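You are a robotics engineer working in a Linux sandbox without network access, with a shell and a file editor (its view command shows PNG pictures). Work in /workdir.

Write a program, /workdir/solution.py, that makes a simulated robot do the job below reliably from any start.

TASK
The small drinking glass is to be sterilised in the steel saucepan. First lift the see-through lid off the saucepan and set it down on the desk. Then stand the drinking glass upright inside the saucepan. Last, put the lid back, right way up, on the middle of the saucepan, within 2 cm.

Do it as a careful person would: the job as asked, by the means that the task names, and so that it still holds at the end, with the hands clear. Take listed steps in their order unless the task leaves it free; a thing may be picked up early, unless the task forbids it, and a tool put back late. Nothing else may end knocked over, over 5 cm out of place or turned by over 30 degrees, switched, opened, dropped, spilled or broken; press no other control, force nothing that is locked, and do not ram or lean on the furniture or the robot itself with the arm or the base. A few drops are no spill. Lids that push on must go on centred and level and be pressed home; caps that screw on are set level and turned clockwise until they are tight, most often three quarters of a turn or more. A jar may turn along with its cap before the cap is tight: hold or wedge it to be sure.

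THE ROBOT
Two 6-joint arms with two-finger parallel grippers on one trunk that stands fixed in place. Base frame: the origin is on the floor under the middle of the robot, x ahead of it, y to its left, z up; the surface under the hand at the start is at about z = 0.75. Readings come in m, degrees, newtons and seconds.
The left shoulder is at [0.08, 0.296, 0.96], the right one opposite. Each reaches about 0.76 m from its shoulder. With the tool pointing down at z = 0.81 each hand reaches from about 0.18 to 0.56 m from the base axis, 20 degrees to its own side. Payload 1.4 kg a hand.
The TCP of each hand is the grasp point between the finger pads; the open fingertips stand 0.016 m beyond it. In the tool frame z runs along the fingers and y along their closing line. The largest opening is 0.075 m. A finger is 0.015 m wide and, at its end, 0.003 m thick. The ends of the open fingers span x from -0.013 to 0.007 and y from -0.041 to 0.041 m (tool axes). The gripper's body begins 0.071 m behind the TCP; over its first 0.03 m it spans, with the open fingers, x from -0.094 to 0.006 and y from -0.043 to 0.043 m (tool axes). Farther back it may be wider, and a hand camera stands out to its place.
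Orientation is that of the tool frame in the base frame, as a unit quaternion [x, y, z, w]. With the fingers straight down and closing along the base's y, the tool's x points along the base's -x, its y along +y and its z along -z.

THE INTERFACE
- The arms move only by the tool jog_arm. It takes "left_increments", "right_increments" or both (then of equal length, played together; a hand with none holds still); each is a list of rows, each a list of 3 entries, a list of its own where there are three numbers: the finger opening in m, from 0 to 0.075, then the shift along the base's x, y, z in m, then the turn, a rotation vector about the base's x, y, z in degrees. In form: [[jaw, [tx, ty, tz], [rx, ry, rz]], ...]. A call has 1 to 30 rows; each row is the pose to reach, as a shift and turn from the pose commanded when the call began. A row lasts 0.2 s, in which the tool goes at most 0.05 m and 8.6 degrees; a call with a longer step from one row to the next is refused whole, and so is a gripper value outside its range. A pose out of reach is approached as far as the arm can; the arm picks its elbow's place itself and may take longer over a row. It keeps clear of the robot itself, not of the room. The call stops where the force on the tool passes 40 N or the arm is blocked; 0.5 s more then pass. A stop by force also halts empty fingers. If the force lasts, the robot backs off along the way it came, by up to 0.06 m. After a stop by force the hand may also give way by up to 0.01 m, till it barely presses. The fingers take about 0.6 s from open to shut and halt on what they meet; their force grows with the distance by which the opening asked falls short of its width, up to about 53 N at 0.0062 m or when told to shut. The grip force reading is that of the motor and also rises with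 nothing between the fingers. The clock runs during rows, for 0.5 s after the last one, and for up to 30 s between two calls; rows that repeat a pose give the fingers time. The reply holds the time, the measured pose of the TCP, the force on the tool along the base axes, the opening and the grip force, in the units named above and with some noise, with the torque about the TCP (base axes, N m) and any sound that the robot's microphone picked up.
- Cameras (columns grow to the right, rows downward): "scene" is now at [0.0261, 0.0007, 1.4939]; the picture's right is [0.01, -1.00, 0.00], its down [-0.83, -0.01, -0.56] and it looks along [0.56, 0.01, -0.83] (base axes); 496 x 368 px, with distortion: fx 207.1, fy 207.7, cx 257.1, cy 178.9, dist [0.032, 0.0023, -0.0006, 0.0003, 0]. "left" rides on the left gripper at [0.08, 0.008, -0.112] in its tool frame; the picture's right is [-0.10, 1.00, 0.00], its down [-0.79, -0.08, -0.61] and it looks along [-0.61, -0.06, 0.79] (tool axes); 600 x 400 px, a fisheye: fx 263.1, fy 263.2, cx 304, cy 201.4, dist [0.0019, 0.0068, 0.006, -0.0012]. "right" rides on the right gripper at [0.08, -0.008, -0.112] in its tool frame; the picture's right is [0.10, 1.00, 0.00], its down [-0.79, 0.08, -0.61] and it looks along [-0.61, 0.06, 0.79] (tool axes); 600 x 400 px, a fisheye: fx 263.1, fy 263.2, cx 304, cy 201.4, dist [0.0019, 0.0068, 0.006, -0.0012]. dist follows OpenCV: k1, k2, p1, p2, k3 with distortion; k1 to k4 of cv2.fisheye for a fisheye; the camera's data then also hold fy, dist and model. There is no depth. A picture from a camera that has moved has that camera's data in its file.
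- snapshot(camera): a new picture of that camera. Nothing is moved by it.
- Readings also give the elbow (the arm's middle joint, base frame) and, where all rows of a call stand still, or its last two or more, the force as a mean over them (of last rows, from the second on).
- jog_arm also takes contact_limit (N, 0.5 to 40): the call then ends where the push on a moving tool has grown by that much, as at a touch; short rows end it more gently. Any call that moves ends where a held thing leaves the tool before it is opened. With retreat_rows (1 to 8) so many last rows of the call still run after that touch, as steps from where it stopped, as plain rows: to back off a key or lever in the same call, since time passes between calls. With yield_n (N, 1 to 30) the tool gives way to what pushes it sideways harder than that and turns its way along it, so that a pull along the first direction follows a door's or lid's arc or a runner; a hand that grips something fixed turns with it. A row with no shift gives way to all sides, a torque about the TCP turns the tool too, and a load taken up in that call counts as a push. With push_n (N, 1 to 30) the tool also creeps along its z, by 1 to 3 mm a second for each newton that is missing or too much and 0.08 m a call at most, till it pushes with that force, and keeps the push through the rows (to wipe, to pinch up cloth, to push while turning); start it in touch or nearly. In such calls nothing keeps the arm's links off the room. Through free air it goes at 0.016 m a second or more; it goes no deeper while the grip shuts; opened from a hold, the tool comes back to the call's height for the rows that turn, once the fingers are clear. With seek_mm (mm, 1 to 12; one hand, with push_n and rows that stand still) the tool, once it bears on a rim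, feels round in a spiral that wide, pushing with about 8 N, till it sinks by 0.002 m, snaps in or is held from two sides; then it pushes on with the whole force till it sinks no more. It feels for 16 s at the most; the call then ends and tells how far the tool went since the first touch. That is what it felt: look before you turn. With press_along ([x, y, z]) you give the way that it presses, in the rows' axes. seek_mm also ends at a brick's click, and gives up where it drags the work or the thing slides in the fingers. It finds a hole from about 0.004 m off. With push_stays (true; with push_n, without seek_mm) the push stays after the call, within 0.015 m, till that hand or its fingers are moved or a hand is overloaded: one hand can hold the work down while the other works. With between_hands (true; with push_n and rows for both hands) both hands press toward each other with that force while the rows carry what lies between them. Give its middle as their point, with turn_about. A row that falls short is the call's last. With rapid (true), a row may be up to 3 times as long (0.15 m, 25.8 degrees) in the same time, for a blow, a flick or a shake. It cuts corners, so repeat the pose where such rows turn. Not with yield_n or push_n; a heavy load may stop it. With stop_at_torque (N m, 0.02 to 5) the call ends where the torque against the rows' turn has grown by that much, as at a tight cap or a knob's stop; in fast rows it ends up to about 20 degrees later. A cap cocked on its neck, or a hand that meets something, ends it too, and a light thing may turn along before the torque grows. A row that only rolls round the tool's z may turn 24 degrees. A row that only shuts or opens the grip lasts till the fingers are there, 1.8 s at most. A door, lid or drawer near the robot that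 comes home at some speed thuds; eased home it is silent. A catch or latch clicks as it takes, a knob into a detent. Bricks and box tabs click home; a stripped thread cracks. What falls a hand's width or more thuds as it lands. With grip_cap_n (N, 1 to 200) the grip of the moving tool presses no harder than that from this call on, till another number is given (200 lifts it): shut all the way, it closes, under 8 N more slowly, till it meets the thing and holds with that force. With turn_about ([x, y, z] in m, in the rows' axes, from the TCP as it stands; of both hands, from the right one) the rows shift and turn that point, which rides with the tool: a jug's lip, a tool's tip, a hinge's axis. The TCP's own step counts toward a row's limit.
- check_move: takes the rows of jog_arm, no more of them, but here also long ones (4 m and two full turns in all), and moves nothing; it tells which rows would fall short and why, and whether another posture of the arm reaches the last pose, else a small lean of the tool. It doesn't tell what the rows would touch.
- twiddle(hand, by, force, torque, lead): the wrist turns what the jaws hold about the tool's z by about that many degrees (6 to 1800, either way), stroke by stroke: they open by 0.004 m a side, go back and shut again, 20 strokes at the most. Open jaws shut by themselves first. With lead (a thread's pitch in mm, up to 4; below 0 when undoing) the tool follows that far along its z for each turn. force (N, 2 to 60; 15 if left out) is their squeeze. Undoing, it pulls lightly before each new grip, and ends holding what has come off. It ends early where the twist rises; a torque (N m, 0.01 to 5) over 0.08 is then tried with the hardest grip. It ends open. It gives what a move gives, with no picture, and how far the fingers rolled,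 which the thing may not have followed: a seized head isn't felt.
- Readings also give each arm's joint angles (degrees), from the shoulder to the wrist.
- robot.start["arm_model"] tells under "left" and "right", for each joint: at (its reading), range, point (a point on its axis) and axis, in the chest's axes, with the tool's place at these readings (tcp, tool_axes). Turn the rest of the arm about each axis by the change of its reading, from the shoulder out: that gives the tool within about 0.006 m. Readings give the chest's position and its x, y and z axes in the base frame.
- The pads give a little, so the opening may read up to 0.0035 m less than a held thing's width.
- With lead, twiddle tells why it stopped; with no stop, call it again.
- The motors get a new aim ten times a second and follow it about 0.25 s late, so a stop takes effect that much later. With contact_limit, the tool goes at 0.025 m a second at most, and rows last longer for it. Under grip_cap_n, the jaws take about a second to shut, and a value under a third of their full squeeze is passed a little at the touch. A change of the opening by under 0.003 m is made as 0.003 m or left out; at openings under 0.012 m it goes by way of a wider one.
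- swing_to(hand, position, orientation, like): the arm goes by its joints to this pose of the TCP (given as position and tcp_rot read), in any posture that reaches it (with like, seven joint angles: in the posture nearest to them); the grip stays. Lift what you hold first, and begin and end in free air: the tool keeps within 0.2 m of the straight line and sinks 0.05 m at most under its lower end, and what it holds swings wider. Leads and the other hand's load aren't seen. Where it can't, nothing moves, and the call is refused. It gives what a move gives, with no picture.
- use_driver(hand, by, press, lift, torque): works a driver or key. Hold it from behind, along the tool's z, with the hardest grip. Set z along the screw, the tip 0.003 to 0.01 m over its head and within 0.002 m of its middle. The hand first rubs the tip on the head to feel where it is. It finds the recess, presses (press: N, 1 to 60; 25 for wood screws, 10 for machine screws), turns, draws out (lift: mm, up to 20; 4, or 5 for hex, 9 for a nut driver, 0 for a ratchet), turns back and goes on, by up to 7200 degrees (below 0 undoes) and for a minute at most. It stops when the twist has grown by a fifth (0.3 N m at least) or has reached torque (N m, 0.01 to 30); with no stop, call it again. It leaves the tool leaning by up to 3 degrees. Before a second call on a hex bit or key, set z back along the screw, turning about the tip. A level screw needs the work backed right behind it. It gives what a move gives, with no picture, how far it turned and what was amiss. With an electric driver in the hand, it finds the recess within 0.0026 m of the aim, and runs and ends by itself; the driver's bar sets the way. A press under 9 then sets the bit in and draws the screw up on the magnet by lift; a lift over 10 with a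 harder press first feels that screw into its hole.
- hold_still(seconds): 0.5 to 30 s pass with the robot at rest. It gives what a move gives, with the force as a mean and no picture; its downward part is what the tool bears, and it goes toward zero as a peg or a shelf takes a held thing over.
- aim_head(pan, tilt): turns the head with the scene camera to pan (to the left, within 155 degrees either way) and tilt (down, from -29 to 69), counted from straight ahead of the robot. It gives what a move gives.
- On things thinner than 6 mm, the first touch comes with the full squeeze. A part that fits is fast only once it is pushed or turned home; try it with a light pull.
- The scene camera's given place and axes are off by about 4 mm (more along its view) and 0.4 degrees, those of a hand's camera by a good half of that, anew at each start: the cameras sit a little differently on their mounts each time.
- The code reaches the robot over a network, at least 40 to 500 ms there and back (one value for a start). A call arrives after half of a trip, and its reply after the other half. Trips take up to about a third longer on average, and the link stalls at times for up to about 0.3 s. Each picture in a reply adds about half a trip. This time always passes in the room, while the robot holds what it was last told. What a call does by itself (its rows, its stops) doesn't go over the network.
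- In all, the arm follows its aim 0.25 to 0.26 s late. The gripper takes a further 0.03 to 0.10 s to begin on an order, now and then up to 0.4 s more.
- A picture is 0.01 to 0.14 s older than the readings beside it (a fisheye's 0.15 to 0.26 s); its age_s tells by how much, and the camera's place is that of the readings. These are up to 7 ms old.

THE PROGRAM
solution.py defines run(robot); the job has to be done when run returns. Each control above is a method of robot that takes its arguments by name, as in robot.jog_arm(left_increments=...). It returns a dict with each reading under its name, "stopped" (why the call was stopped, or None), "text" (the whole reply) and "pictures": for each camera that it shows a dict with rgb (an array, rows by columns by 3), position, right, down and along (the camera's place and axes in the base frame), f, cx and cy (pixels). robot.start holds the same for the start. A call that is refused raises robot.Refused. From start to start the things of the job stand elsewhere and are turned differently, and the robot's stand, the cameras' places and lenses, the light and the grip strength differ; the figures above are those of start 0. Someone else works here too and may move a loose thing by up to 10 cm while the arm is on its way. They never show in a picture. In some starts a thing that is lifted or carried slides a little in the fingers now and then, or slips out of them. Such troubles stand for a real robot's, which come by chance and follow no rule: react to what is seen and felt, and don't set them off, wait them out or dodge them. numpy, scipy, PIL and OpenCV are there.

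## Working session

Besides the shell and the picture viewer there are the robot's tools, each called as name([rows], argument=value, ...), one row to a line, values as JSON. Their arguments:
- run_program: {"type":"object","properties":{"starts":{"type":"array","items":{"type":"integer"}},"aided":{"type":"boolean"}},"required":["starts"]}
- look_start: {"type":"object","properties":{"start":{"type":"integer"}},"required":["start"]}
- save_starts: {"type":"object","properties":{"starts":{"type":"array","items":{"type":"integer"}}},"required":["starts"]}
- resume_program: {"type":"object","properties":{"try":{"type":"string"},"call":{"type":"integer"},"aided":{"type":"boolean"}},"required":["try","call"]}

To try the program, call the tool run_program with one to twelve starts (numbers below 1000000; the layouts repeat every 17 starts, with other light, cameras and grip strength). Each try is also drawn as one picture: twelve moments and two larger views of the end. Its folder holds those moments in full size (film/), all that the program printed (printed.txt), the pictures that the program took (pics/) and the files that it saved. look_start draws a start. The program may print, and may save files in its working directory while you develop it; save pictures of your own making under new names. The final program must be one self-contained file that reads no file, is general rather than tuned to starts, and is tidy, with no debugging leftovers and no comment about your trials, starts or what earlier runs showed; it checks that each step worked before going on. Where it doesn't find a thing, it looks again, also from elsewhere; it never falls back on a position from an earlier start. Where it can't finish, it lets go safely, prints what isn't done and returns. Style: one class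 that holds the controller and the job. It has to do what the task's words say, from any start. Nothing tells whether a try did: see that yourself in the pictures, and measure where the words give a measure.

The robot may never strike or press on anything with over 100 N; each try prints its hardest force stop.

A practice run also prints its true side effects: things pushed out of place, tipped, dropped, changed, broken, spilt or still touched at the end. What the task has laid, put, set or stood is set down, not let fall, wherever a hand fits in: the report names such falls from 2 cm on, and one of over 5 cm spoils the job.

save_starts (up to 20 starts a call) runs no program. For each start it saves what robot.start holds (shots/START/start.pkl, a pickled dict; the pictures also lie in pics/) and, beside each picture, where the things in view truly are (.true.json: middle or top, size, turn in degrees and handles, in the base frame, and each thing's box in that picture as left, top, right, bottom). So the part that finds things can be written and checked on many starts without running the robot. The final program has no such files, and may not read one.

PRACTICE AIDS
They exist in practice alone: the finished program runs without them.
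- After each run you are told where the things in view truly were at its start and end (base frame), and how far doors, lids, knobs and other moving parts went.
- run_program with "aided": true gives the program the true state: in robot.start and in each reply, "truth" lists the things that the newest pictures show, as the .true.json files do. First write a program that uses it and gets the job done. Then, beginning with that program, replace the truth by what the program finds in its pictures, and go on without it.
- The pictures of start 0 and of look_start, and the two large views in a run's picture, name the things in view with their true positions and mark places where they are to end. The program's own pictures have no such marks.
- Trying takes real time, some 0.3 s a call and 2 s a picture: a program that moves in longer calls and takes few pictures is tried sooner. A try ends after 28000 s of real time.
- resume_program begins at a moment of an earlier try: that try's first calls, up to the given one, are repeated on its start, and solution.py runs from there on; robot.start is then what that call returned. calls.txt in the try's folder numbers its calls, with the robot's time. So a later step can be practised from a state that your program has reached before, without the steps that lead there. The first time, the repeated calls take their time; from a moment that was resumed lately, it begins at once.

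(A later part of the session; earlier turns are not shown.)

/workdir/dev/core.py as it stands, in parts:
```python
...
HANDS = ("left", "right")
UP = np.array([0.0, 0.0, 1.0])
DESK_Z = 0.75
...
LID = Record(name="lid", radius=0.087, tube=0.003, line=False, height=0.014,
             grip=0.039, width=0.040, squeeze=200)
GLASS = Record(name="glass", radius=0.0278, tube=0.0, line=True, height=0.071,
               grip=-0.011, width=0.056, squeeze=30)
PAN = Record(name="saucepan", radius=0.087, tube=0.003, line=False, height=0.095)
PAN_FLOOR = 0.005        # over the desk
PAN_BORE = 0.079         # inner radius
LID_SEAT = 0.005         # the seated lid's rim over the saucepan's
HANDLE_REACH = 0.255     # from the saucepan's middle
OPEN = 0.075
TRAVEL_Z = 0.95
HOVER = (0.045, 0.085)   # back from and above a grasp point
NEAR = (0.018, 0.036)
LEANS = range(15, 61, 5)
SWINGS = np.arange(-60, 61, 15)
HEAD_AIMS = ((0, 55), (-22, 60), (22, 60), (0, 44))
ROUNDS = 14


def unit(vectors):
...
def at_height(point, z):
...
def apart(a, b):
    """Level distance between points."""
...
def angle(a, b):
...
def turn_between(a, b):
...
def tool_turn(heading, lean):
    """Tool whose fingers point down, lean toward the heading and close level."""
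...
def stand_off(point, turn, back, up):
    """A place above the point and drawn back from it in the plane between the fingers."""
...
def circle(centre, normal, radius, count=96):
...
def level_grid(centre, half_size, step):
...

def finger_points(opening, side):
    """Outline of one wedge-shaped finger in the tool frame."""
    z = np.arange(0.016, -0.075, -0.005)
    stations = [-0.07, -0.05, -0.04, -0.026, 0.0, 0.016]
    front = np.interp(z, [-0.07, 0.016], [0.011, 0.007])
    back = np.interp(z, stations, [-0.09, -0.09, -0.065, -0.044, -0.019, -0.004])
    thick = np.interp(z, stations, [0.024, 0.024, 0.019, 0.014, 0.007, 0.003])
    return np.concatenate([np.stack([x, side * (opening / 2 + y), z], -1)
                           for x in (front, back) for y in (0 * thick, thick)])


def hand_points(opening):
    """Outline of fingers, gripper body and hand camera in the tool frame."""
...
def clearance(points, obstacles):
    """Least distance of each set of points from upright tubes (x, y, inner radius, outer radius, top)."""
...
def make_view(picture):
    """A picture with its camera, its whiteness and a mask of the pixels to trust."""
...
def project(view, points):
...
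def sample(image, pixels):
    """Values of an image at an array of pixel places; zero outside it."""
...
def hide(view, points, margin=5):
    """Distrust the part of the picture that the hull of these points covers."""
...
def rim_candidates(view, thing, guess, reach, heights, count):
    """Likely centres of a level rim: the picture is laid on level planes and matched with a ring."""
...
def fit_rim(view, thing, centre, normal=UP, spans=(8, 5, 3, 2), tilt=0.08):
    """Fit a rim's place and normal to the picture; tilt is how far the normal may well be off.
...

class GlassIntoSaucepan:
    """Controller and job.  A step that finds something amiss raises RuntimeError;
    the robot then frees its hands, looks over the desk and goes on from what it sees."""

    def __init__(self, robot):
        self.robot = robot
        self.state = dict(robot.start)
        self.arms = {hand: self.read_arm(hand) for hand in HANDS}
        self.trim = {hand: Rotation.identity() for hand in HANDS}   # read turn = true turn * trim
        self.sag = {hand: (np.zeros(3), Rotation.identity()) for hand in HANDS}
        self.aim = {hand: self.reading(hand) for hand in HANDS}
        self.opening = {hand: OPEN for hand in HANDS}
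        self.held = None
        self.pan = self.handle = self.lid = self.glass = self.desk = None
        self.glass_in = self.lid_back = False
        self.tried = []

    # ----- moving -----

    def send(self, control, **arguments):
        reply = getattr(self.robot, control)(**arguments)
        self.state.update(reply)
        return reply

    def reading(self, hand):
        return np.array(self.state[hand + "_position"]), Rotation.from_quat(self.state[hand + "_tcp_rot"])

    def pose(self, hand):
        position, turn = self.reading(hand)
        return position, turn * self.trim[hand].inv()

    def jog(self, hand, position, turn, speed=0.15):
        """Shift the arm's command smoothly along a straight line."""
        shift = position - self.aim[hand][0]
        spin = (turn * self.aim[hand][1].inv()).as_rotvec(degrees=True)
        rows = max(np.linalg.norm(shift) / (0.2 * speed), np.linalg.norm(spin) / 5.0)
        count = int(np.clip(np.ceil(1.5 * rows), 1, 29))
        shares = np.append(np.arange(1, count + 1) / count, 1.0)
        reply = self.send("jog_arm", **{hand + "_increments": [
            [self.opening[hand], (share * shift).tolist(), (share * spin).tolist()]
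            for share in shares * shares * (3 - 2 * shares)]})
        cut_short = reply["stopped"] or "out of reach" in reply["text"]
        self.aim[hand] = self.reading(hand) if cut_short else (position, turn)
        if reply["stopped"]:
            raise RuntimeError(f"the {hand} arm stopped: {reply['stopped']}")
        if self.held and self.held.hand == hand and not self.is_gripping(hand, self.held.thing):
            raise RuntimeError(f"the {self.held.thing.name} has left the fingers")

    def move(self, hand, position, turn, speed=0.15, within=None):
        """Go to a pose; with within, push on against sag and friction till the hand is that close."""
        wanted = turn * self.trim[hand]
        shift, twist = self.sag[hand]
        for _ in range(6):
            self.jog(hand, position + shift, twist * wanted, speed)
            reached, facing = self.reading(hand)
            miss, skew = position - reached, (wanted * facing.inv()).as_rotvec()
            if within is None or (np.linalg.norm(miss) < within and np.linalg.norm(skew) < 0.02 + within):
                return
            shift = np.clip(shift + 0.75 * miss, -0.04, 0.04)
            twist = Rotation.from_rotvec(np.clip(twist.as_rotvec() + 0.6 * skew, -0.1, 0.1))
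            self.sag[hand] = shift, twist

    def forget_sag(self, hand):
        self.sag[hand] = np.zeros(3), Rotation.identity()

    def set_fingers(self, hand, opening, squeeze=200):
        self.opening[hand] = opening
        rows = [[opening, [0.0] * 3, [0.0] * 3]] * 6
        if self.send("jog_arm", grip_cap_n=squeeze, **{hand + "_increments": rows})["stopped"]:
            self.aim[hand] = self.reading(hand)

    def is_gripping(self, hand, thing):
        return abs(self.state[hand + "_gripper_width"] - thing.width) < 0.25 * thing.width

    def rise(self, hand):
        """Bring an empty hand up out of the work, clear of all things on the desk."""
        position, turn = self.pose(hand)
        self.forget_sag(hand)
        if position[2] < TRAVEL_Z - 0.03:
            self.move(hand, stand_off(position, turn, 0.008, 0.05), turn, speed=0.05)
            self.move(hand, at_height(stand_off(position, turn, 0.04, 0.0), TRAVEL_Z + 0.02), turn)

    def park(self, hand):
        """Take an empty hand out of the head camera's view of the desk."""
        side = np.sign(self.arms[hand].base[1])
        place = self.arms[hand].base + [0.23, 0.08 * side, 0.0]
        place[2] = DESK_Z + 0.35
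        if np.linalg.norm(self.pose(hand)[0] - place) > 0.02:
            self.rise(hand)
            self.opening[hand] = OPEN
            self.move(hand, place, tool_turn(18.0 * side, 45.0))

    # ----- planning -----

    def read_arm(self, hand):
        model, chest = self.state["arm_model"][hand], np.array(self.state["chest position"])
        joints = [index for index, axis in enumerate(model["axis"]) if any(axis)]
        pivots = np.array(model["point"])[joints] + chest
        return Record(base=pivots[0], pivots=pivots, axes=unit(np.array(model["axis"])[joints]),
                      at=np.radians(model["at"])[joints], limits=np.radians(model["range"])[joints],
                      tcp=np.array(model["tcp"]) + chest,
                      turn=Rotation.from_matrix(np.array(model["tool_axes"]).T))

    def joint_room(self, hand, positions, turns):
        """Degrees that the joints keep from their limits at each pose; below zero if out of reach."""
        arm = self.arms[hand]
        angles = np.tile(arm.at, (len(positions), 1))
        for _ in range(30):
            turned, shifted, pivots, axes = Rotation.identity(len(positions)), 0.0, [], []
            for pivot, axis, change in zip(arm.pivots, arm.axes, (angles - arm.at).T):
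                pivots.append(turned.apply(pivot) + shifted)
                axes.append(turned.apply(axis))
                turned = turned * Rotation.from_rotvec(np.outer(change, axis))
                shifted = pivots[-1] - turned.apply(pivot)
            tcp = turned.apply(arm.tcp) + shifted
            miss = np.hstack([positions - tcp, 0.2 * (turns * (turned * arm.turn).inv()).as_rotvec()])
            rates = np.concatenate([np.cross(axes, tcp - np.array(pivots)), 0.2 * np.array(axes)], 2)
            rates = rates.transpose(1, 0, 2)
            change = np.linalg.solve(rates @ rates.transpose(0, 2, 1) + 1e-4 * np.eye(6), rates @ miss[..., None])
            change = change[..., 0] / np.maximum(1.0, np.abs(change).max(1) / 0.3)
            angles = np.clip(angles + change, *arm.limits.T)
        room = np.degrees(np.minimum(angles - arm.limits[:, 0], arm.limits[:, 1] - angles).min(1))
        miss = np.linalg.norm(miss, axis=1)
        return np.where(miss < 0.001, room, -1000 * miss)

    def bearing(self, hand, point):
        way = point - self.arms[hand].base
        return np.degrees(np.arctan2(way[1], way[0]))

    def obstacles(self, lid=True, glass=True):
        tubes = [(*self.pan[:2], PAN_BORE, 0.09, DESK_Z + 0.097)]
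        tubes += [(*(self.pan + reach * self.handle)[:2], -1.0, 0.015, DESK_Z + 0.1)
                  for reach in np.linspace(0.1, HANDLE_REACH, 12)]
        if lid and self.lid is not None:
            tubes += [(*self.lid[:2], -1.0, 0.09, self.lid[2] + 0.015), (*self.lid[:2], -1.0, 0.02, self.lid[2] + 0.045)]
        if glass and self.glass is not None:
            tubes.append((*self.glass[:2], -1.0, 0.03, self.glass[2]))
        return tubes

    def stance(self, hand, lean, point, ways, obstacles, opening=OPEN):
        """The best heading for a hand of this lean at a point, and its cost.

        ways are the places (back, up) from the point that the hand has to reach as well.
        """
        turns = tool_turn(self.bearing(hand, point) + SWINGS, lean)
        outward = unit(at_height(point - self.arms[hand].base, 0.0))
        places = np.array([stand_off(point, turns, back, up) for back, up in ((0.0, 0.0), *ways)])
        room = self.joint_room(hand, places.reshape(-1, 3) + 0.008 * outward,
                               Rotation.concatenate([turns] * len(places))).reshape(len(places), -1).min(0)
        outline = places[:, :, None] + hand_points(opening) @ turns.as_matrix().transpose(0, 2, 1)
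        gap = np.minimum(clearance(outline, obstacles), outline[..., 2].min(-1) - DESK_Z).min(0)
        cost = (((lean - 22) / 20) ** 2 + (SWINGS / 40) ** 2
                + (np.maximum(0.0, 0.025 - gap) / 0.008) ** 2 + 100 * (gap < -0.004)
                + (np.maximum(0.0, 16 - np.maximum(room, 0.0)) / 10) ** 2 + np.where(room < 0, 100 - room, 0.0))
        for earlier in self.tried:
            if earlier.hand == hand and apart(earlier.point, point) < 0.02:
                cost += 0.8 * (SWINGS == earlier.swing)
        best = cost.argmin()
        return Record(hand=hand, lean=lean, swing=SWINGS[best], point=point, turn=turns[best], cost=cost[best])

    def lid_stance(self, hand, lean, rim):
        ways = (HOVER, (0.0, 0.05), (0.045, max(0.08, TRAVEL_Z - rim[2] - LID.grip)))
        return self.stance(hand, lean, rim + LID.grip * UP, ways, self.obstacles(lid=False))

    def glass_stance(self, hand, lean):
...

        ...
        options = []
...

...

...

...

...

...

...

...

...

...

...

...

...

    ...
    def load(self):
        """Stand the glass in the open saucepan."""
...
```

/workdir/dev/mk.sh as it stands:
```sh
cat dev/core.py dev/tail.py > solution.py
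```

View /workdir/dev/a.png

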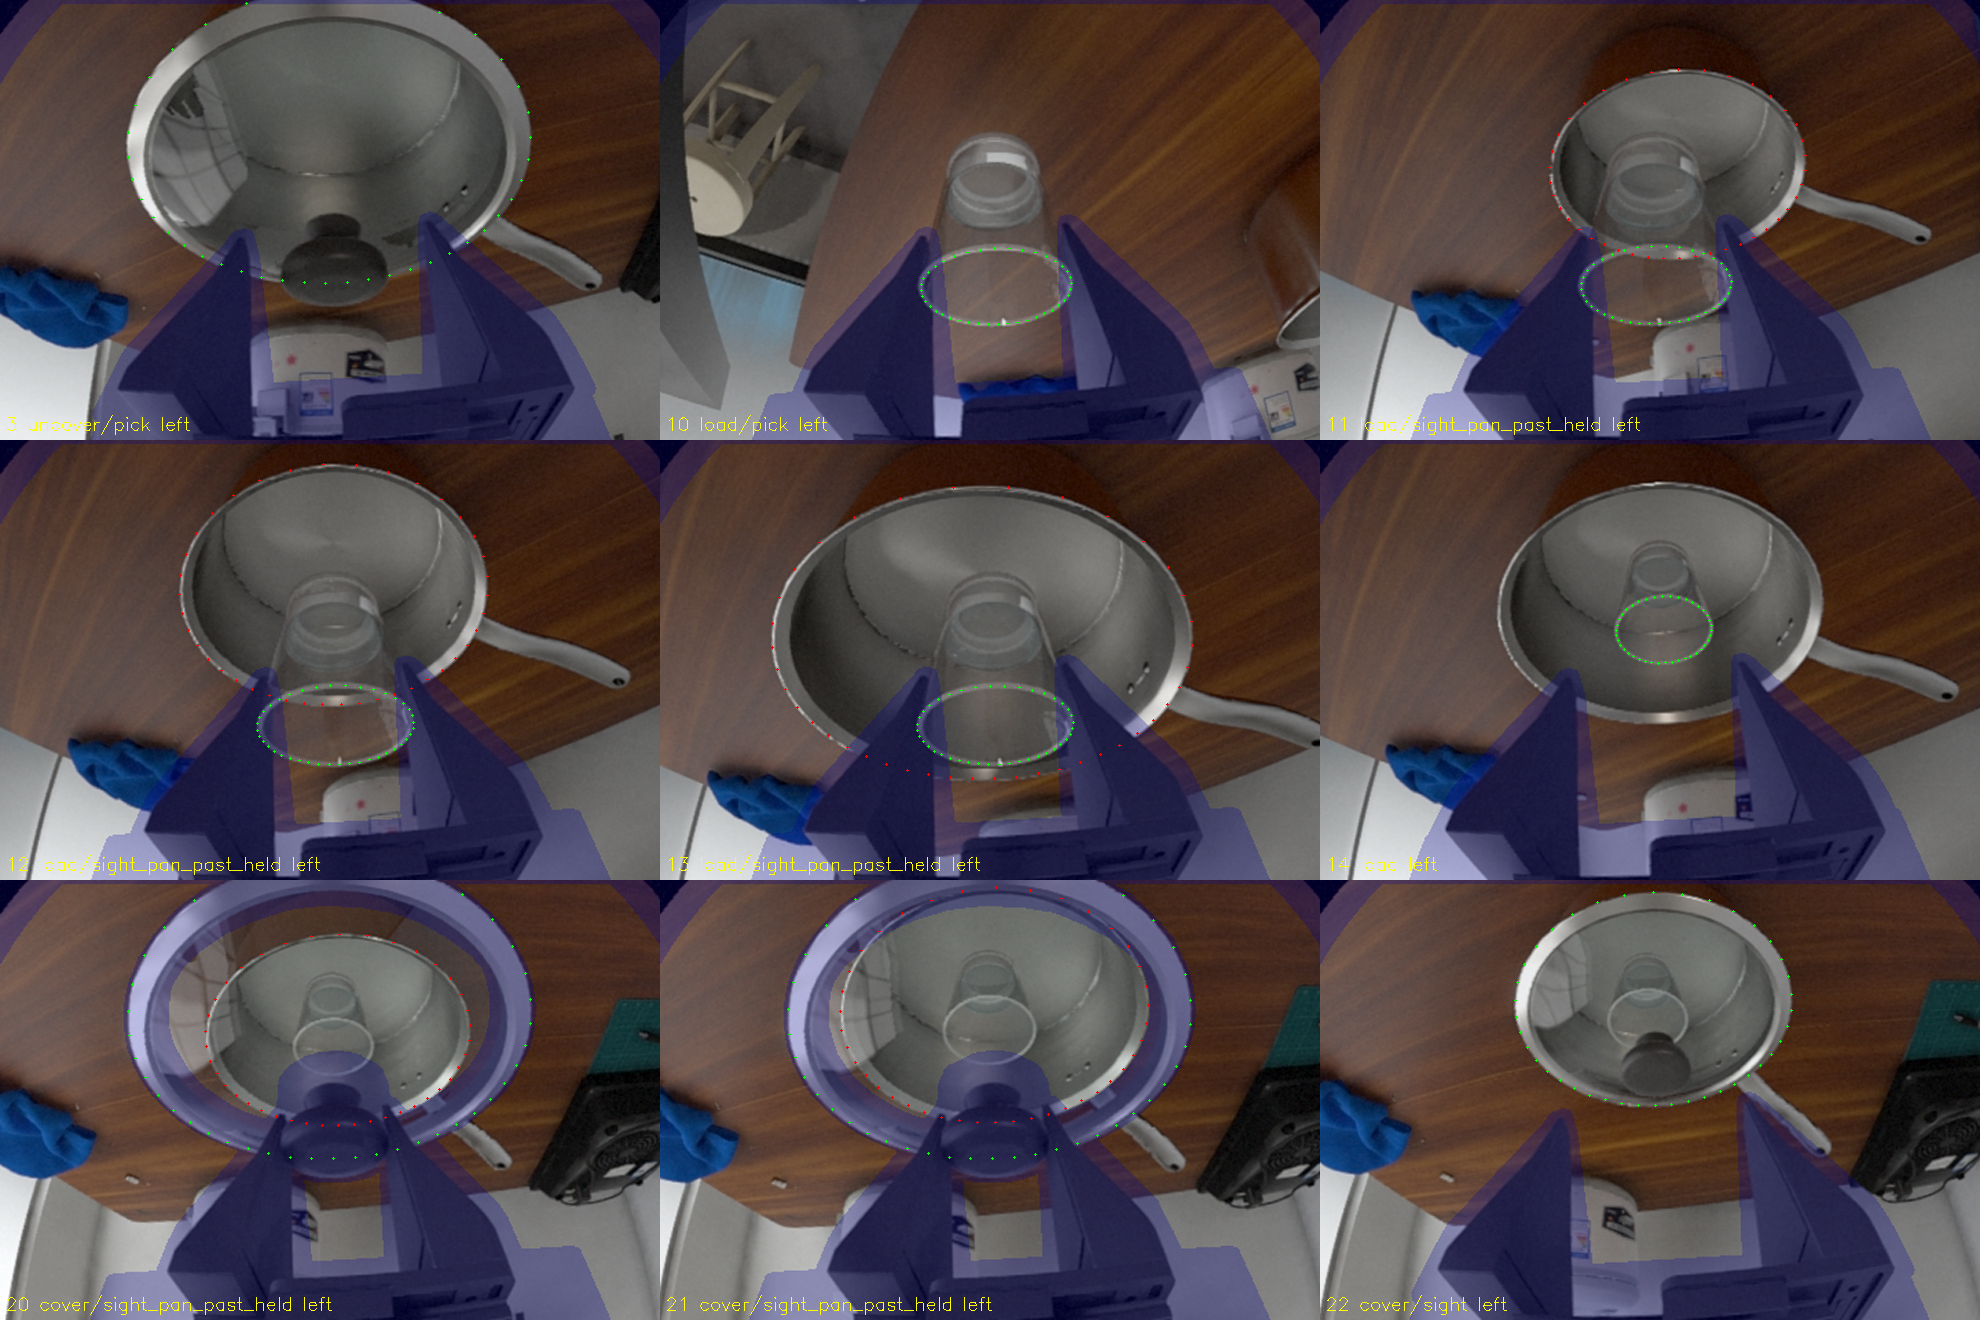

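```bash
cd /workdir; cp dev/core.py dev/core_v1.py; python3 - <<'E'
s=open('dev/core.py').read()
head=s[:s.index('class GlassIntoSaucepan')]
head=head.replace('''ROUNDS = 14
''','''ROUNDS = 16
FRICTION = np.radians([0.2, 0.6, 0.35, 0.15, 0.1, 0.1])   # by how much each joint trails its command
LEAST_BEND = np.radians(20.0)                              # of the elbow
''')
head=head.replace('PAN = Record(name="saucepan", radius=0.087, tube=0.003, line=False, height=0.095)','PAN = Record(name="saucepan", radius=0.088, tube=0.001, line=False, height=0.096)')
head=head.replace('LID_SEAT = 0.005 ','LID_SEAT = 0.004 ')
head=head.replace('''def finger_points(''','''def make_arm(model, chest):
    joints = [index for index, axis in enumerate(model["axis"]) if any(axis)]
    pivots, limits = np.array(model["point"])[joints] + chest, np.radians(model["range"])[joints]
    limits[2, 0] = LEAST_BEND
    return Record(base=pivots[0], pivots=pivots, axes=unit(np.array(model["axis"])[joints]), limits=limits,
                  at=np.radians(model["at"])[joints], tcp=np.array(model["tcp"]) + chest,
                  turn=Rotation.from_matrix(np.array(model["tool_axes"]).T))


def tool_poses(arm, angles):
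    """The tool's places and turns for rows of joint angles, and their rates of change with each joint."""
    turned, shifted, pivots, axes = Rotation.identity(len(angles)), 0.0, [], []
    for pivot, axis, change in zip(arm.pivots, arm.axes, (angles - arm.at).T):
        pivots.append(turned.apply(pivot) + shifted)
        axes.append(turned.apply(axis))
        turned = turned * Rotation.from_rotvec(np.outer(change, axis))
        shifted = pivots[-1] - turned.apply(pivot)
    positions = turned.apply(arm.tcp) + shifted
    rates = np.concatenate([np.cross(axes, positions - np.array(pivots)), axes], 2).transpose(1, 0, 2)
    return positions, turned * arm.turn, rates


def joint_angles(arm, positions, turns):
    """The joint angles that come nearest to each pose, and by how far they miss it."""
    weights = np.array([1.0, 1.0, 1.0, 0.2, 0.2, 0.2])
    angles = np.tile(arm.at, (len(positions), 1))
    for _ in range(25):
        reached, facing, rates = tool_poses(arm, angles)
        miss, rates = weights * np.hstack([positions - reached, (turns * facing.inv()).as_rotvec()]), weights * rates
        pull = (rates @ miss[..., None])[..., 0]
        free = ~((angles <= arm.limits[:, 0]) & (pull < 0) | (angles >= arm.limits[:, 1]) & (pull > 0))
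        rates = rates * free[..., None]
        change = np.linalg.solve(rates @ rates.transpose(0, 2, 1) + 1e-4 * np.eye(6), rates @ miss[..., None])[..., 0]
        angles = np.clip(angles + change / np.maximum(1.0, np.abs(change).max(1, keepdims=True) / 0.3), *arm.limits.T)
    return angles, np.linalg.norm(miss, axis=1)


def finger_points(''',1)
body='''class GlassIntoSaucepan:
    """Controller and job.  A step that finds something amiss raises RuntimeError;
    the robot then draws back, looks again and goes on from what it sees."""

    def __init__(self, robot):
        self.robot = robot
        self.state = dict(robot.start)
        chest = np.array(self.state["chest position"])
        self.arms = {hand: make_arm(self.state["arm_model"][hand], chest) for hand in HANDS}
        self.trim = {hand: Rotation.identity() for hand in HANDS}   # read turn = true turn * trim
        self.sag = {hand: np.zeros(6) for hand in HANDS}            # of the joints, under the load
        self.aim = {hand: self.reading(hand) for hand in HANDS}     # the pose commanded
        self.opening = {hand: OPEN for hand in HANDS}
        self.held = None
        self.pan = self.handle = self.lid = self.glass = self.desk = None
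        self.glass_in = self.lid_back = False
        self.stance_in_use, self.failed_stances = None, []

    # ----- moving -----

    def send(self, control, **arguments):
        reply = getattr(self.robot, control)(**arguments)
        self.state.update(reply)
        return reply

    def reading(self, hand):
        return np.array(self.state[hand + "_position"]), Rotation.from_quat(self.state[hand + "_tcp_rot"])

    def pose(self, hand):
        position, turn = self.reading(hand)
        return position, turn * self.trim[hand].inv()

    def jog(self, hand, positions, turns, **options):
        """Command a row of poses."""
        shifts, spins = positions - self.aim[hand][0], (turns * self.aim[hand][1].inv()).as_rotvec(degrees=True)
        rows = [[self.opening[hand], shift, spin] for shift, spin in zip(shifts.tolist(), spins.tolist())]
        reply = self.send("jog_arm", **{hand + "_increments": rows + rows[-1:]}, **options)
        cut_short = reply["stopped"] or "out of reach" in reply["text"]
        self.aim[hand] = self.reading(hand) if cut_short else (positions[-1], turns[-1])
        if self.held and self.held.hand == hand and not self.is_gripping(hand, self.held.thing):
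            raise RuntimeError(f"the {self.held.thing.name} has left the fingers")
        if reply["stopped"]:
            raise RuntimeError(f"the {hand} arm was stopped: {reply['stopped']}")

    def glide(self, hand, position, turn, speed):
        """Go along a straight line, each joint's command ahead by its sag and friction.

        Returns the angles by which the joints fall short in the end.
        """
        arm, (start, facing) = self.arms[hand], self.pose(hand)
        shift, spin = position - start, (turn * facing.inv()).as_rotvec()
        count = np.clip(np.ceil(1.5 * max(np.linalg.norm(shift) / (0.2 * speed), np.linalg.norm(spin) / 0.09)), 2, 29)
        shares = (1 - np.cos(np.linspace(0.0, np.pi, int(count) + 1)))[:, None] / 2
        path, _ = joint_angles(arm, start + shares * shift, Rotation.from_rotvec(shares * spin) * facing * self.trim[hand])
        ways = np.clip(np.diff(path, axis=0) / np.diff(shares, axis=0) / np.radians(0.15), -1.0, 1.0)
        self.jog(hand, *tool_poses(arm, np.clip(path[1:] + self.sag[hand] + FRICTION * ways, *arm.limits.T))[:2])
        reached, facing = self.reading(hand)
        return path[-1] - joint_angles(arm, reached[None], facing)[0][0]

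    def move(self, hand, position, turn, speed=0.15, within=0.015):
        """Go to a pose through free air, and learn the joints' sag till the hand is that close to it."""
        for _ in range(5):
            self.sag[hand] = np.clip(self.sag[hand] + 0.8 * self.glide(hand, position, turn, speed), -0.06, 0.06)
            reached, facing = self.pose(hand)
            miss = np.linalg.norm(position - reached)
            if miss < within and (turn * facing.inv()).magnitude() < 0.01 + 2 * within:
                return
        if miss > within + 0.01:
            raise RuntimeError(f"the {hand} hand stays {100 * miss:.0f} cm short of its place")

    def set_fingers(self, hand, opening, squeeze=200):
        self.opening[hand] = opening
        position, turn = self.aim[hand]
        self.jog(hand, np.array([position] * 5), Rotation.concatenate([turn] * 5), grip_cap_n=squeeze)

    def is_gripping(self, hand, thing):
        return abs(self.state[hand + "_gripper_width"] - thing.width) < 0.25 * thing.width

    def rise(self, hand):
        """Bring a hand straight up out of the work, and then to travel height."""
        position, turn = self.pose(hand)
        if position[2] < TRAVEL_Z - 0.03:
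            lift = min(0.05, TRAVEL_Z - 0.02 - position[2])
            self.move(hand, stand_off(position, turn, 0.1 * lift, lift), turn, speed=0.06)
            self.move(hand, at_height(stand_off(position, turn, 0.035, 0.0), TRAVEL_Z), turn, speed=0.1)

    def park(self, hand):
        """Take an empty hand out of the head camera's view of the desk."""
        side = np.sign(self.arms[hand].base[1])
        place = at_height(self.arms[hand].base + [0.23, 0.08 * side, 0.0], DESK_Z + 0.35)
        if np.linalg.norm(self.pose(hand)[0] - place) > 0.02:
            self.rise(hand)
            self.opening[hand] = OPEN
            self.move(hand, place, tool_turn(18.0 * side, 45.0))

    # ----- planning -----

    def bearing(self, hand, point):
        way = point - self.arms[hand].base
        return np.degrees(np.arctan2(way[1], way[0]))

    def obstacles(self, lid=True, glass=True):
        tubes = [(*self.pan[:2], PAN_BORE, 0.09, DESK_Z + 0.097)]
        tubes += [(*(self.pan + reach * self.handle)[:2], -1.0, 0.015, DESK_Z + 0.1)
                  for reach in np.linspace(0.1, HANDLE_REACH, 12)]
        if lid and self.lid is not None:
            tubes += [(*self.lid[:2], -1.0, 0.09, self.lid[2] + 0.015), (*self.lid[:2], -1.0, 0.02, self.lid[2] + 0.045)]
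        if glass and self.glass is not None:
            tubes.append((*self.glass[:2], -1.0, 0.03, self.glass[2]))
        return tubes

    def stance(self, hand, lean, point, ways, obstacles, opening=OPEN):
        """The best heading for a hand of this lean at a point, and its cost.

        ways are the places (back, up) from the point that the hand has to reach as well.
        """
        arm, turns = self.arms[hand], tool_turn(self.bearing(hand, point) + SWINGS, lean)
        places = np.array([stand_off(point, turns, back, up) for back, up in ((0.0, 0.0), *ways)])
        angles, miss = joint_angles(arm, places.reshape(-1, 3), Rotation.concatenate([turns] * len(places)))
        room = np.degrees(np.minimum(angles - arm.limits[:, 0], arm.limits[:, 1] - angles).min(1))
        room, miss = room.reshape(len(places), -1).min(0), miss.reshape(len(places), -1).max(0)
        outline = places[:, :, None] + hand_points(opening) @ turns.as_matrix().transpose(0, 2, 1)
        gap = np.minimum(clearance(outline, obstacles), outline[..., 2].min(-1) - DESK_Z).min(0)
        cost = (((lean - 24) / 20) ** 2 + (SWINGS / 40) ** 2
                + (np.maximum(0.0, 0.025 - gap) / 0.008) ** 2 + 100 * (gap < -0.004)
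                + (np.maximum(0.0, 30 - room) / 14) ** 2 + 100 * (miss > 0.002))
        for failed in self.failed_stances:
            if failed.hand == hand and apart(failed.point, point) < 0.02:
                cost += 0.8 * (SWINGS == failed.swing)
        best = cost.argmin()
        return Record(hand=hand, lean=lean, swing=SWINGS[best], point=point, turn=turns[best], cost=cost[best])

    def stance_at(self, hand, lean, thing, rim):
        """For taking the lid or the glass, or for setting it down, with its rim at this place."""
        point = rim + thing.grip * UP
        ways = (HOVER, (0.0, 0.035), (0.035, TRAVEL_Z - point[2]))
        return self.stance(hand, lean, point, ways, self.obstacles(lid=thing is not LID, glass=thing is not GLASS))

    def stance_in_pan(self, hand, lean):
        """For standing the glass in the saucepan, in its middle or a little beyond or short of it."""
        outward = unit(at_height(self.pan - self.arms[hand].base, 0.0))
        middle = at_height(self.pan, DESK_Z + PAN_FLOOR + GLASS.height + GLASS.grip)
        options = []
        for beyond in (0.0, 0.01, -0.01, 0.02):
            option = self.stance(hand, lean, middle + beyond * outward, ((0.008, 0.05), (0.025, 0.115)),
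                                 self.obstacles(glass=False), opening=0.066)
            option.cost += 40 * abs(beyond)
            options.append(option)
        return min(options, key=lambda option: option.cost)

    def stance_aside(self, hand, lean, thing):
        """For setting the lid or the glass down on a bare part of the desk."""
        spots = level_grid(np.array([0.5, 0.0, DESK_Z]), 0.7, 0.005)
        bare = (sample(self.desk.brown, project(self.desk, spots)) > 0.11).astype(np.uint8)
        room = 0.005 * cv2.distanceTransform(bare, cv2.DIST_L2, 5)[::3, ::3].ravel() - thing.radius
        spots = spots[::3, ::3].reshape(-1, 3)
        obstacles = self.obstacles(lid=thing is not LID, glass=thing is not GLASS)
        room = np.minimum(room, clearance(spots[:, None], obstacles) - thing.radius)
        cost = ((np.maximum(0.0, 0.06 - room) / 0.02) ** 2 + ((apart(spots, self.arms[hand].base) - 0.34) / 0.1) ** 2
                + 3 * apart(spots, self.pan) + 300 * (room < 0.015))
        if thing is LID and self.glass is not None:
            cost += (np.maximum(0.0, 0.27 - apart(spots, self.glass)) / 0.05) ** 2
        options = []
        for _ in range(3):
            best = cost.argmin()
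            options.append(self.stance_at(hand, lean, thing, spots[best] + thing.height * UP))
            options[-1].cost += cost[best] / 3
            cost[apart(spots, spots[best]) < 0.07] = np.inf
        return min(options, key=lambda option: option.cost)

    def stance_to_put(self, hand, lean, thing):
        """For putting a thing where the job wants it next."""
        if thing is GLASS:
            return self.stance_in_pan(hand, lean)
        if self.glass_in:
            return self.stance_at(hand, lean, LID, self.pan + LID_SEAT * UP)
        return self.stance_aside(hand, lean, LID)

    def stance_to_take(self, thing, rim):
        """The hand and lean that serve best both for taking a thing and for putting it down."""
        takes = [self.stance_at(hand, lean, thing, rim) for hand in HANDS for lean in LEANS]
        return min(takes, key=lambda take: take.cost + (
            self.stance_to_put(take.hand, take.lean, thing).cost if take.cost < 100 else 1000))

    def adopt(self, stance):
        if stance.cost >= 100:
            raise RuntimeError(f"the {stance.hand} hand has no clear way to {stance.point.round(2)}")
        self.stance_in_use = stance
        return stance

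    # ----- seeing -----

    def look(self, camera):
        view = make_view(self.send("snapshot", camera=camera)["pictures"][camera])
        if camera in HANDS:
            position, turn = self.pose(camera)
            mend = turn * self.reading(camera)[1].inv()
            view.position, view.turn = position + mend.apply(view.position - position), mend * view.turn
            for side in (-1, 1):
                hide(view, position + turn.apply(finger_points(self.state[camera + "_gripper_width"], side)))
            hide(view, position + turn.apply([[x, y, z] for x in (-0.09, 0.01) for y in (-0.06, 0.0, 0.06)
                                              for z in (-0.068, -0.1)]))
        return view

    def level_by(self, hand, rim):
        """Learn the hand's true tilt from a rim that lies level, and mend the rim's place by it."""
        position, turn = self.pose(hand)
        mend = turn_between(rim.normal, UP)
        self.trim[hand] = (mend * turn).inv() * self.reading(hand)[1]
        rim.centre, rim.normal = position + mend.apply(rim.centre - position), UP

    def sight(self, hand, thing, guess, leeway):
        """Find a thing with a hand's camera, and make sure it is still where it was."""
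        rim = find_rim(self.look(hand), thing, guess, 0.13)
        if rim is None:
            raise RuntimeError(f"the {hand} camera does not find the {thing.name}")
        if apart(rim.centre, guess) > leeway:
            raise RuntimeError(f"the {thing.name} is {100 * apart(rim.centre, guess):.0f} cm from where it was seen")
        return rim

    def sight_held(self, view):
        """Find the held thing's rim and keep how it sits in the fingers."""
        position, turn = self.pose(self.held.hand)
        rim = find_rim(view, self.held.thing, position + turn.apply(self.held.centre), 0.02, rise=0.018)
        if rim is None:
            raise RuntimeError(f"the {self.held.thing.name} is not seen in the fingers")
        self.held.centre, self.held.normal = turn.inv().apply([rim.centre - position, rim.normal])
        return rim

    def sight_pan_past_held(self, leeway):
        """Find the held thing and the saucepan in one picture."""
        view = self.look(self.held.hand)
        own = self.sight_held(view)
        if self.held.thing is LID:
            band = np.array([circle(own.centre + up * own.normal, own.normal, radius, 48)
                             for radius, up in ((0.09, 0.0), (0.078, 0.007), (0.078, -LID.height))])
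            for index in range(48):
                hide(view, band[:, [index - 1, index]].reshape(-1, 3), margin=3)
            hide(view, np.concatenate([circle(own.centre + up * own.normal, own.normal, 0.02) for up in (0.016, 0.045)]))
        pan = find_rim(view, PAN, self.pan, 0.13)
        if pan is None:
            raise RuntimeError(f"the {self.held.hand} camera does not find the saucepan")
        self.level_by(self.held.hand, pan)
        moved, self.pan = apart(pan.centre, self.pan), pan.centre
        if moved > leeway:
            raise RuntimeError(f"the saucepan is {100 * moved:.0f} cm from where it was seen")

    def read_desk(self, view):
        """Find saucepan, handle, lid and glass in a picture of the whole desk."""
        def rims(thing, count):
            z = DESK_Z + thing.height
            starts = rim_candidates(view, thing, np.array([0.5, 0.0, z]), 0.6, [0.0], count)
            fits = [fit_rim(view, thing, start, spans=(3, 2, 2, 1.5), tilt=0.01) for start in starts]
            rays = [fit.centre - view.position for fit in sorted(fits, key=lambda fit: -fit.share)
                    if fit.share > 0.7 and abs(fit.centre[2] - z) < 0.055]
            return [view.position + ray * (z - view.position[2]) / ray[2] for ray in rays]

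        def brownness(centre, radius):
            return np.median(sample(view.brown, project(view, circle(centre, UP, radius))))

        pans = [rim for rim in rims(PAN, 6) if brownness(rim, 0.045) < 0.1]
        if not pans:
            return False
        self.pan, self.desk = pans[0], view
        ways = circle(np.zeros(3), UP, 1.0, 180)
        stations = at_height(self.pan, DESK_Z + 0.085) + np.linspace(0.115, 0.24, 20)[:, None, None] * ways
        middle, *flanks = [sample(view.white, project(view, stations + side * np.cross(ways, UP)))
                           for side in (0.0, -0.025, 0.025)]
        self.handle = ways[np.clip(middle - np.mean(flanks, 0), -0.5, 0.5).mean(0).argmax()]
        lids = [rim for rim in rims(LID, 8) if brownness(rim, 0.055) > 0.1 and apart(rim, self.pan) > 0.15]
        self.lid = lids[0] if lids else self.pan + LID_SEAT * UP
        glasses = [rim for rim in rims(GLASS, 16)
                   if apart(rim, self.pan) > 0.1 and apart(rim, self.lid) > 0.1 and brownness(rim, 0.04) > 0.11]
        self.glass = glasses[0] if glasses else None
        return self.glass_in or self.glass is not None

    def survey(self):
        """With both hands out of the way, look over the desk until all that is needed is found."""
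        for hand in HANDS:
            self.park(hand)
        for pan, tilt in HEAD_AIMS:
            self.send("aim_head", pan=pan, tilt=tilt)
            if self.read_desk(self.look("scene")):
                return
        raise RuntimeError("the saucepan or the glass is not found")

    # ----- handling -----

    def pick(self, thing, rim_centre):
        """Grasp a thing under the eye of the hand's camera and lift it clear."""
        stance = self.adopt(self.stance_to_take(thing, rim_centre))
        hand, turn = stance.hand, stance.turn
        hover = stand_off(stance.point, turn, *HOVER)
        if hover[2] < TRAVEL_Z:
            self.move(hand, at_height(hover, TRAVEL_Z), turn)
        self.move(hand, hover, turn)
        rim = self.sight(hand, thing, rim_centre, 0.04)
        self.level_by(hand, rim)
        self.move(hand, stand_off(rim.centre + thing.grip * UP, turn, *NEAR), turn, speed=0.06, within=0.005)
        rim = self.sight(hand, thing, rim.centre, 0.02)
        self.level_by(hand, rim)
        for _ in range(3):
            self.move(hand, stand_off(rim.centre + thing.grip * UP, turn, 0.002, 0.0), turn, speed=0.04, within=0.002)
            rim = self.sight(hand, thing, rim.centre, 0.015)
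            position, facing = self.pose(hand)
            if np.linalg.norm(stand_off(rim.centre + thing.grip * UP, turn, 0.002, 0.0) - position) < 0.004:
                break
        else:
            raise RuntimeError(f"the fingers do not come to rest round the {thing.name}")
        self.set_fingers(hand, 0.0, thing.squeeze)
        if not self.is_gripping(hand, thing):
            raise RuntimeError(f"the fingers have missed the {thing.name}")
        centre, normal = facing.inv().apply([rim.centre - position, rim.normal])
        self.held = Record(hand=hand, lean=stance.lean, thing=thing, centre=centre, normal=normal, setbacks=0)
        for lift in (0.012, 0.028):
            self.move(hand, position + lift * UP, turn, speed=0.04, within=0.006)
        self.sight_held(self.look(hand))

    def holding_pose(self, rim_centre, turn):
        """The hand's pose, close to this turn, that holds the thing level with its rim there."""
        turn = turn_between(turn.apply(self.held.normal), UP) * turn
        return rim_centre - turn.apply(self.held.centre), turn

    def carry(self, stance, back):
        """Take the held thing over all that stands on the desk, to above a stance and back from it."""
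        self.rise(stance.hand)
        self.move(stance.hand, at_height(stand_off(stance.point, stance.turn, back, 0.0), TRAVEL_Z), stance.turn,
                  speed=0.12, within=0.008)

    def set_down(self, position, turn, opening=OPEN):
        """Lower the held thing till it is borne, take its weight off the arm, let go and draw back."""
        hand = self.held.hand
        self.move(hand, position + 0.017 * UP, turn, speed=0.03, within=0.002)
        for height in np.arange(0.008, -0.03, -0.005):
            self.glide(hand, position + height * UP, turn, 0.02)
            if height < 0 and self.pose(hand)[0][2] - (position[2] + height) > 0.005:
                break
        else:
            raise RuntimeError(f"nothing bears the {self.held.thing.name}")
        self.sag[hand] = np.zeros(6)
        position, turn = self.pose(hand)
        self.glide(hand, position - 0.002 * UP, turn, 0.003)
        self.held = None
        self.set_fingers(hand, opening)
        self.move(hand, stand_off(position, turn, 0.006, 0.045), turn, speed=0.05)
        self.move(hand, stand_off(position, turn, *HOVER), turn, speed=0.08)

    # ----- the job -----

    def set_aside(self):
        """Set the held thing down on the desk."""
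        hand, thing = self.held.hand, self.held.thing
        put = self.adopt(self.stance_aside(hand, self.held.lean, thing))
        spot = put.point - thing.grip * UP
        self.carry(put, 0.0)
        self.move(hand, *self.holding_pose(spot + 0.035 * UP, put.turn), speed=0.08)
        if not self.held.setbacks:
            self.sight_held(self.look(hand))
        self.set_down(*self.holding_pose(spot, put.turn))

    def stand_glass(self):
        """Stand the held glass in the open saucepan."""
        hand = self.held.hand
        put = self.adopt(self.stance_in_pan(hand, self.held.lean))
        offset = at_height(put.point - self.pan, PAN_FLOOR + GLASS.height - PAN.height)
        self.carry(put, 0.06)
        self.sight_pan_past_held(0.04)
        for back, up, within in ((0.025, 0.112, 0.006), (0.01, 0.05, 0.004)):
            rim = stand_off(self.pan + offset, put.turn, back, up)
            self.move(hand, *self.holding_pose(rim, put.turn), speed=0.06, within=within)
            self.sight_pan_past_held(0.02)
        self.set_down(*self.holding_pose(self.pan + offset, put.turn), opening=0.069)
        glass = find_rim(self.look(hand), GLASS, self.pan + offset, 0.055, rise=0.012)
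        if glass is None or angle(glass.normal, UP) > 12:
            raise RuntimeError("the glass is not seen upright in the saucepan")
        self.glass_in = True

    def seat_lid(self):
        """Put the held lid on the middle of the saucepan."""
        hand = self.held.hand
        put = self.adopt(self.stance_to_put(hand, self.held.lean, LID))
        self.carry(put, 0.05)
        self.sight_pan_past_held(0.04)
        self.move(hand, *self.holding_pose(stand_off(self.pan, put.turn, 0.035, 0.045), put.turn), speed=0.04, within=0.003)
        self.sight_pan_past_held(0.02)
        self.move(hand, *self.holding_pose(self.pan + 0.032 * UP, put.turn), speed=0.03, within=0.003)
        self.set_down(*self.holding_pose(self.pan + LID_SEAT * UP, put.turn))
        lid = self.sight(hand, LID, self.pan + LID_SEAT * UP, 0.015)
        if angle(lid.normal, UP) > 4:
            raise RuntimeError("the lid lies askew on the saucepan")
        self.lid_back = True

    def draw_back(self):
        """After a setback: open the fingers that hold nothing and raise both hands."""
        if self.held and not self.is_gripping(self.held.hand, self.held.thing):
            self.held = None
        for hand in HANDS:
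            if not (self.held and self.held.hand == hand):
                self.sag[hand] = np.zeros(6)
                if self.opening[hand] < GLASS.width:
                    self.set_fingers(hand, 0.069)
            self.rise(hand)

    def advance(self):
        """Do the next step of the job; tell whether all is done."""
        self.draw_back()
        if not self.held:
            self.survey()
            if self.lid_back:
                return True
            if self.glass_in or apart(self.lid, self.pan) < 0.1:
                self.pick(LID, self.lid)
            else:
                self.pick(GLASS, self.glass)
        if self.held.setbacks > 1 or (self.held.thing is LID and not self.glass_in):
            self.set_aside()
        elif self.held.thing is GLASS:
            self.stand_glass()
        else:
            self.seat_lid()
        return False

    def run(self):
        for _ in range(ROUNDS):
            try:
                self.stance_in_use = None
                if self.advance():
                    print("Done: the glass stands in the saucepan and the lid is back on.")
                    return
            except (RuntimeError, self.robot.Refused) as setback:
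                print(f"Setback: {setback}.")
                if self.stance_in_use:
                    self.failed_stances.append(self.stance_in_use)
                if self.held:
                    self.held.setbacks += 1
        print("Not done.")


def run(robot):
    GlassIntoSaucepan(robot).run()
'''
open('dev/core.py','w').write(head+body)
E
cat > dev/tail.py <<'E'


# ---------------- development logging ----------------
import pickle, sys, time, traceback
np.set_printoptions(precision=4, suppress=True, linewidth=200)
LOG = []; MOVES = []
_out = open('log.txt', 'w')
def say(*a): print(*a, file=_out, flush=True)
_print = print
def print(*a, **k):
    _print(*a, **k)
    if not k: _print(*a, file=_out, flush=True)
_find_rim = find_rim
def find_rim(view, thing, guess, reach, rise=0.024):
    r = _find_rim(view, thing, guess, reach, rise)
    LOG[-1].setdefault('finds', []).append(dict(thing=thing.name, guess=guess.copy(), reach=reach, rise=rise, usable=np.packbits(view.usable > .5),
        vp=view.position.copy(), vq=view.turn.as_quat(), res=r and dict(vars(r))))
    say('    find', thing.name, 'None' if r is None else f'{r.centre} d={((r.centre-guess)*1000).round(1)} n={np.degrees(r.normal[:2]).round(1)} share {r.share:.2f} sup {r.support:.2f}')
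    return r
class Dev(GlassIntoSaucepan):
    ncall = 0
    def send(self, control, **a):
        self.ncall += 1
        r = super().send(control, **a)
        if r['stopped'] or 'out of reach' in r['text'] or 'sound' in r['text']:
            print('  !!', self.ncall, r['stopped'], [l[:150] for l in r['text'].split('\n') if 'reach' in l or 'sound' in l])
        return r
    def joints(self, hand, p, t): return joint_angles(self.arms[hand], p[None], t)[0][0]
    def glide(self, hand, position, turn, speed):
        q0 = self.joints(hand, *self.reading(hand)); sag = self.sag[hand].copy()
        try: return super().glide(hand, position, turn, speed)
        finally:
            p, t = self.pose(hand); q1 = self.joints(hand, *self.reading(hand)); qc = self.joints(hand, *self.aim[hand])
            who = [f.name for f in traceback.extract_stack()[-3:-1]]
            MOVES.append(dict(hand=hand, q0=q0, q1=q1, qc=qc, sag=sag, held=self.held and self.held.thing.name, who=who, speed=speed, arm=vars(self.arms[hand])))
            say(f'   #{self.ncall} {who[0][:8]}/{who[1][:8]} {hand[0]} at {p} err {((p-position)*1000).round(1)} {(t*turn.inv()).as_rotvec(degrees=True).round(1)} sag {np.degrees(sag[:4]).round(1)} el {np.degrees(q1[2]):.0f} F {self.state[hand+"_contact_force"]} w {self.state[hand+"_gripper_width"]}')
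    def set_fingers(self, hand, opening, squeeze=200):
        super().set_fingers(hand, opening, squeeze)
        say(f'  fingers#{self.ncall}', opening, self.state[hand+'_gripper_width'], self.state[hand+'_gripper_force'], self.reading(hand)[0])
    def look(self, camera):
        v = super().look(camera)
        names = [f.name for f in traceback.extract_stack()[:-1]]
        tag = '/'.join([n for n in names[max(i for i, n in enumerate(names) if n == 'run') + 1:] if n != 'advance'][:2])
        tr = {x['name']: x for x in self.state.get('truth') or [] if 'centre' in x}
        LOG.append(dict(tag=tag, cam=camera, call=self.ncall, pic=self.state['pictures'][camera], truth=tr, trim={h: self.trim[h].as_quat() for h in HANDS},
                        held=self.held and (self.held.thing.name, self.held.centre, self.held.normal),
                        st={k: x for k, x in self.state.items() if k not in ('pictures', 'text', 'arm_model', 'truth')}))
        say(f'  LOOK {len(LOG)-1} #{self.ncall} t={self.state["time_s"]}', tag, camera, [(n[-5:], x['centre'], x['tilt']) for n, x in tr.items() if 'sauce' in n or 'glass' in n])
        return v
    def read_desk(self, view):
        r = super().read_desk(view)
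        say('  desk', r, 'pan', self.pan, 'handle', None if self.handle is None else np.degrees(np.arctan2(self.handle[1], self.handle[0])).round(), 'lid', self.lid, 'glass', self.glass)
        return r
    def adopt(self, s):
        say('PLAN', s.hand, s.lean, int(s.swing), s.point.round(3).tolist(), round(float(s.cost), 1))
        return super().adopt(s)
def run(robot):
    try: Dev(robot).run()
    finally:
        pickle.dump(LOG, open('log.pkl', 'wb')); pickle.dump(MOVES, open('moves.pkl', 'wb'))
E
cat > dev/t5.py <<'E'
import sys,pickle,time,glob;sys.path.insert(0,'dev')
from core import *
np.set_printoptions(precision=3,suppress=True,linewidth=200)
f=lambda x:f'{x.hand[0]} {x.lean} {int(x.swing)} {x.point[:2].round(2)} {x.cost:.1f}'
for d in sorted(glob.glob('runs/005*')+glob.glob('runs/006*start29')+glob.glob('runs/006*start3?')):
    n=int(d.split('start')[1])%17
    if len(sys.argv)>1 and str(n) not in sys.argv: continue
    e=pickle.load(open(d+'/log.pkl','rb'))[0]
    c=GlassIntoSaucepan(Record(start=pickle.load(open(f'shots/{n}/start.pkl','rb'))));t=time.time()
    ok=c.read_desk(make_view(e['pic']));out=[]
    a=c.stance_to_take(LID,c.lid);b=c.stance_to_put(a.hand,a.lean,LID);c.lid=b.point-LID.grip*UP;out+=[a,b]
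    a=c.stance_to_take(GLASS,c.glass);b=c.stance_to_put(a.hand,a.lean,GLASS);c.glass=None;c.glass_in=True;out+=[a,b]
    a=c.stance_to_take(LID,c.lid);b=c.stance_to_put(a.hand,a.lean,LID);out+=[a,b]
    print(n,ok,' | '.join(map(f,out)),round(time.time()-t,1))
E
python3 dev/t5.py
```

```text
0 True l 30 0 [0.58 0.14] 0.1 | l 30 0 [0.4  0.29] 0.3 | l 25 0 [0.32 0.01] 0.0 | l 25 0 [0.59 0.13] 0.7 | l 30 0 [0.4  0.29] 0.1 | l 30 0 [0.58 0.14] 0.1 3.5
1 True l 25 0 [0.52 0.02] 0.1 | l 25 0 [0.4  0.23] 0.2 | l 25 0 [ 0.35 -0.14] 0.0 | l 25 0 [0.53 0.02] 0.7 | l 25 0 [0.4  0.23] 0.0 | l 25 0 [0.52 0.02] 0.1 3.8
2 True l 25 0 [0.42 0.15] 0.0 | l 25 0 [0.42 0.41] 0.4 | l 20 0 [ 0.41 -0.08] 0.2 | l 20 0 [0.42 0.15] 0.5 | l 25 0 [0.42 0.41] 0.0 | l 25 0 [0.42 0.15] 0.0 3.5
3 True l 25 0 [0.54 0.17] 0.0 | l 25 0 [0.4  0.36] 0.2 | l 20 0 [ 0.27 -0.18] 0.3 | l 20 0 [0.54 0.17] 0.5 | l 25 0 [0.4  0.36] 0.0 | l 25 0 [0.54 0.17] 0.0 3.4
4 True l 30 0 [0.57 0.12] 0.1 | l 30 0 [0.49 0.47] 1.3 | l 25 0 [ 0.28 -0.07] 0.0 | l 25 0 [0.58 0.12] 0.7 | l 30 0 [0.49 0.47] 0.1 | l 30 0 [0.57 0.12] 0.1 3.3
5 True l 35 0 [0.62 0.14] 0.4 | l 35 0 [0.4  0.24] 0.5 | l 30 0 [ 0.43 -0.02] 0.1 | l 30 0 [0.63 0.14] 1.9 | l 35 0 [0.4  0.24] 0.3 | l 35 0 [0.62 0.14] 0.4 3.1
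6 True l 25 0 [0.54 0.16] 0.0 | l 25 0 [0.43 0.36] 0.3 | l 20 0 [ 0.38 -0.08] 0.0 | l 20 0 [0.54 0.16] 0.5 | l 25 0 [0.43 0.36] 0.0 | l 25 0 [0.54 0.16] 0.0 3.4
7 True r 25 0 [0.42 0.07] 0.0 | r 25 0 [ 0.34 -0.34] 1.0 | l 20 0 [ 0.29 -0.12] 0.0 | l 20 0 [0.42 0.07] 0.5 | r 25 0 [ 0.34 -0.34] 0.0 | r 25 0 [0.42 0.07] 0.0 3.6
8 True l 25 0 [0.54 0.19] 0.0 | l 25 0 [0.37 0.36] 0.3 | l 35 0 [ 0.51 -0.12] 1.2 | l 35 0 [0.55 0.19] 1.9 | l 25 0 [0.37 0.36] 0.0 | l 25 0 [0.54 0.19] 0.0 3.0
9 True l 25 0 [0.48 0.01] 0.0 | l 25 0 [0.4  0.23] 0.2 | l 20 0 [ 0.3 -0.1] 0.0 | l 20 0 [0.48 0.01] 0.5 | l 25 0 [0.4  0.23] 0.0 | l 25 0 [0.48 0.01] 0.0 3.8
10 True r 35 0 [ 0.61 -0.08] 0.9 | r 35 0 [ 0.4  -0.34] 0.6 | r 35 0 [ 0.33 -0.09] 0.3 | r 35 0 [ 0.62 -0.08] 1.9 | r 35 0 [ 0.4  -0.34] 0.3 | r 35 0 [ 0.61 -0.08] 0.9 3.1
11 True l 55 0 [0.68 0.02] 3.8 | l 55 0 [0.44 0.42] 3.1 | l 50 0 [ 0.37 -0.16] 1.7 | l 50 0 [0.68 0.02] 11.7 | l 55 0 [0.44 0.42] 2.5 | l 55 0 [0.68 0.02] 3.8 2.8
12 True r 35 0 [ 0.6  -0.07] 0.6 | r 35 0 [0.38 0.05] 1.4 | r 35 0 [ 0.43 -0.18] 0.3 | r 35 0 [ 0.61 -0.07] 1.9 | r 35 0 [0.38 0.05] 0.3 | r 35 0 [ 0.6  -0.07] 0.6 3.2
13 True l 35 0 [0.6 0.1] 0.3 | l 35 0 [0.42 0.26] 0.6 | l 30 0 [ 0.38 -0.01] 0.1 | l 30 0 [0.61 0.1 ] 1.2 | l 35 0 [0.42 0.26] 0.3 | l 35 0 [0.6 0.1] 0.3 3.1
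14 True l 25 0 [0.53 0.22] 0.0 | l 25 0 [0.38 0.41] 0.3 | l 30 0 [ 0.41 -0.17] 0.3 | l 30 0 [0.54 0.22] 1.1 | l 25 0 [0.38 0.41] 0.0 | l 25 0 [0.53 0.22] 0.0 3.1
15 True l 25 0 [0.51 0.11] 0.0 | l 25 0 [0.42 0.4 ] 0.3 | r 35 0 [ 0.45 -0.17] 0.3 | r 35 0 [0.51 0.12] 3.2 | l 25 0 [0.42 0.4 ] 0.0 | l 25 0 [0.51 0.11] 0.0 3.4
16 True l 25 0 [0.51 0.04] 0.0 | l 25 0 [0.38 0.24] 0.2 | r 30 0 [ 0.46 -0.27] 0.1 | r 30 0 [0.52 0.05] 1.1 | l 25 0 [0.38 0.24] 0.0 | l 25 0 [0.51 0.04] 0.0 3.3
```

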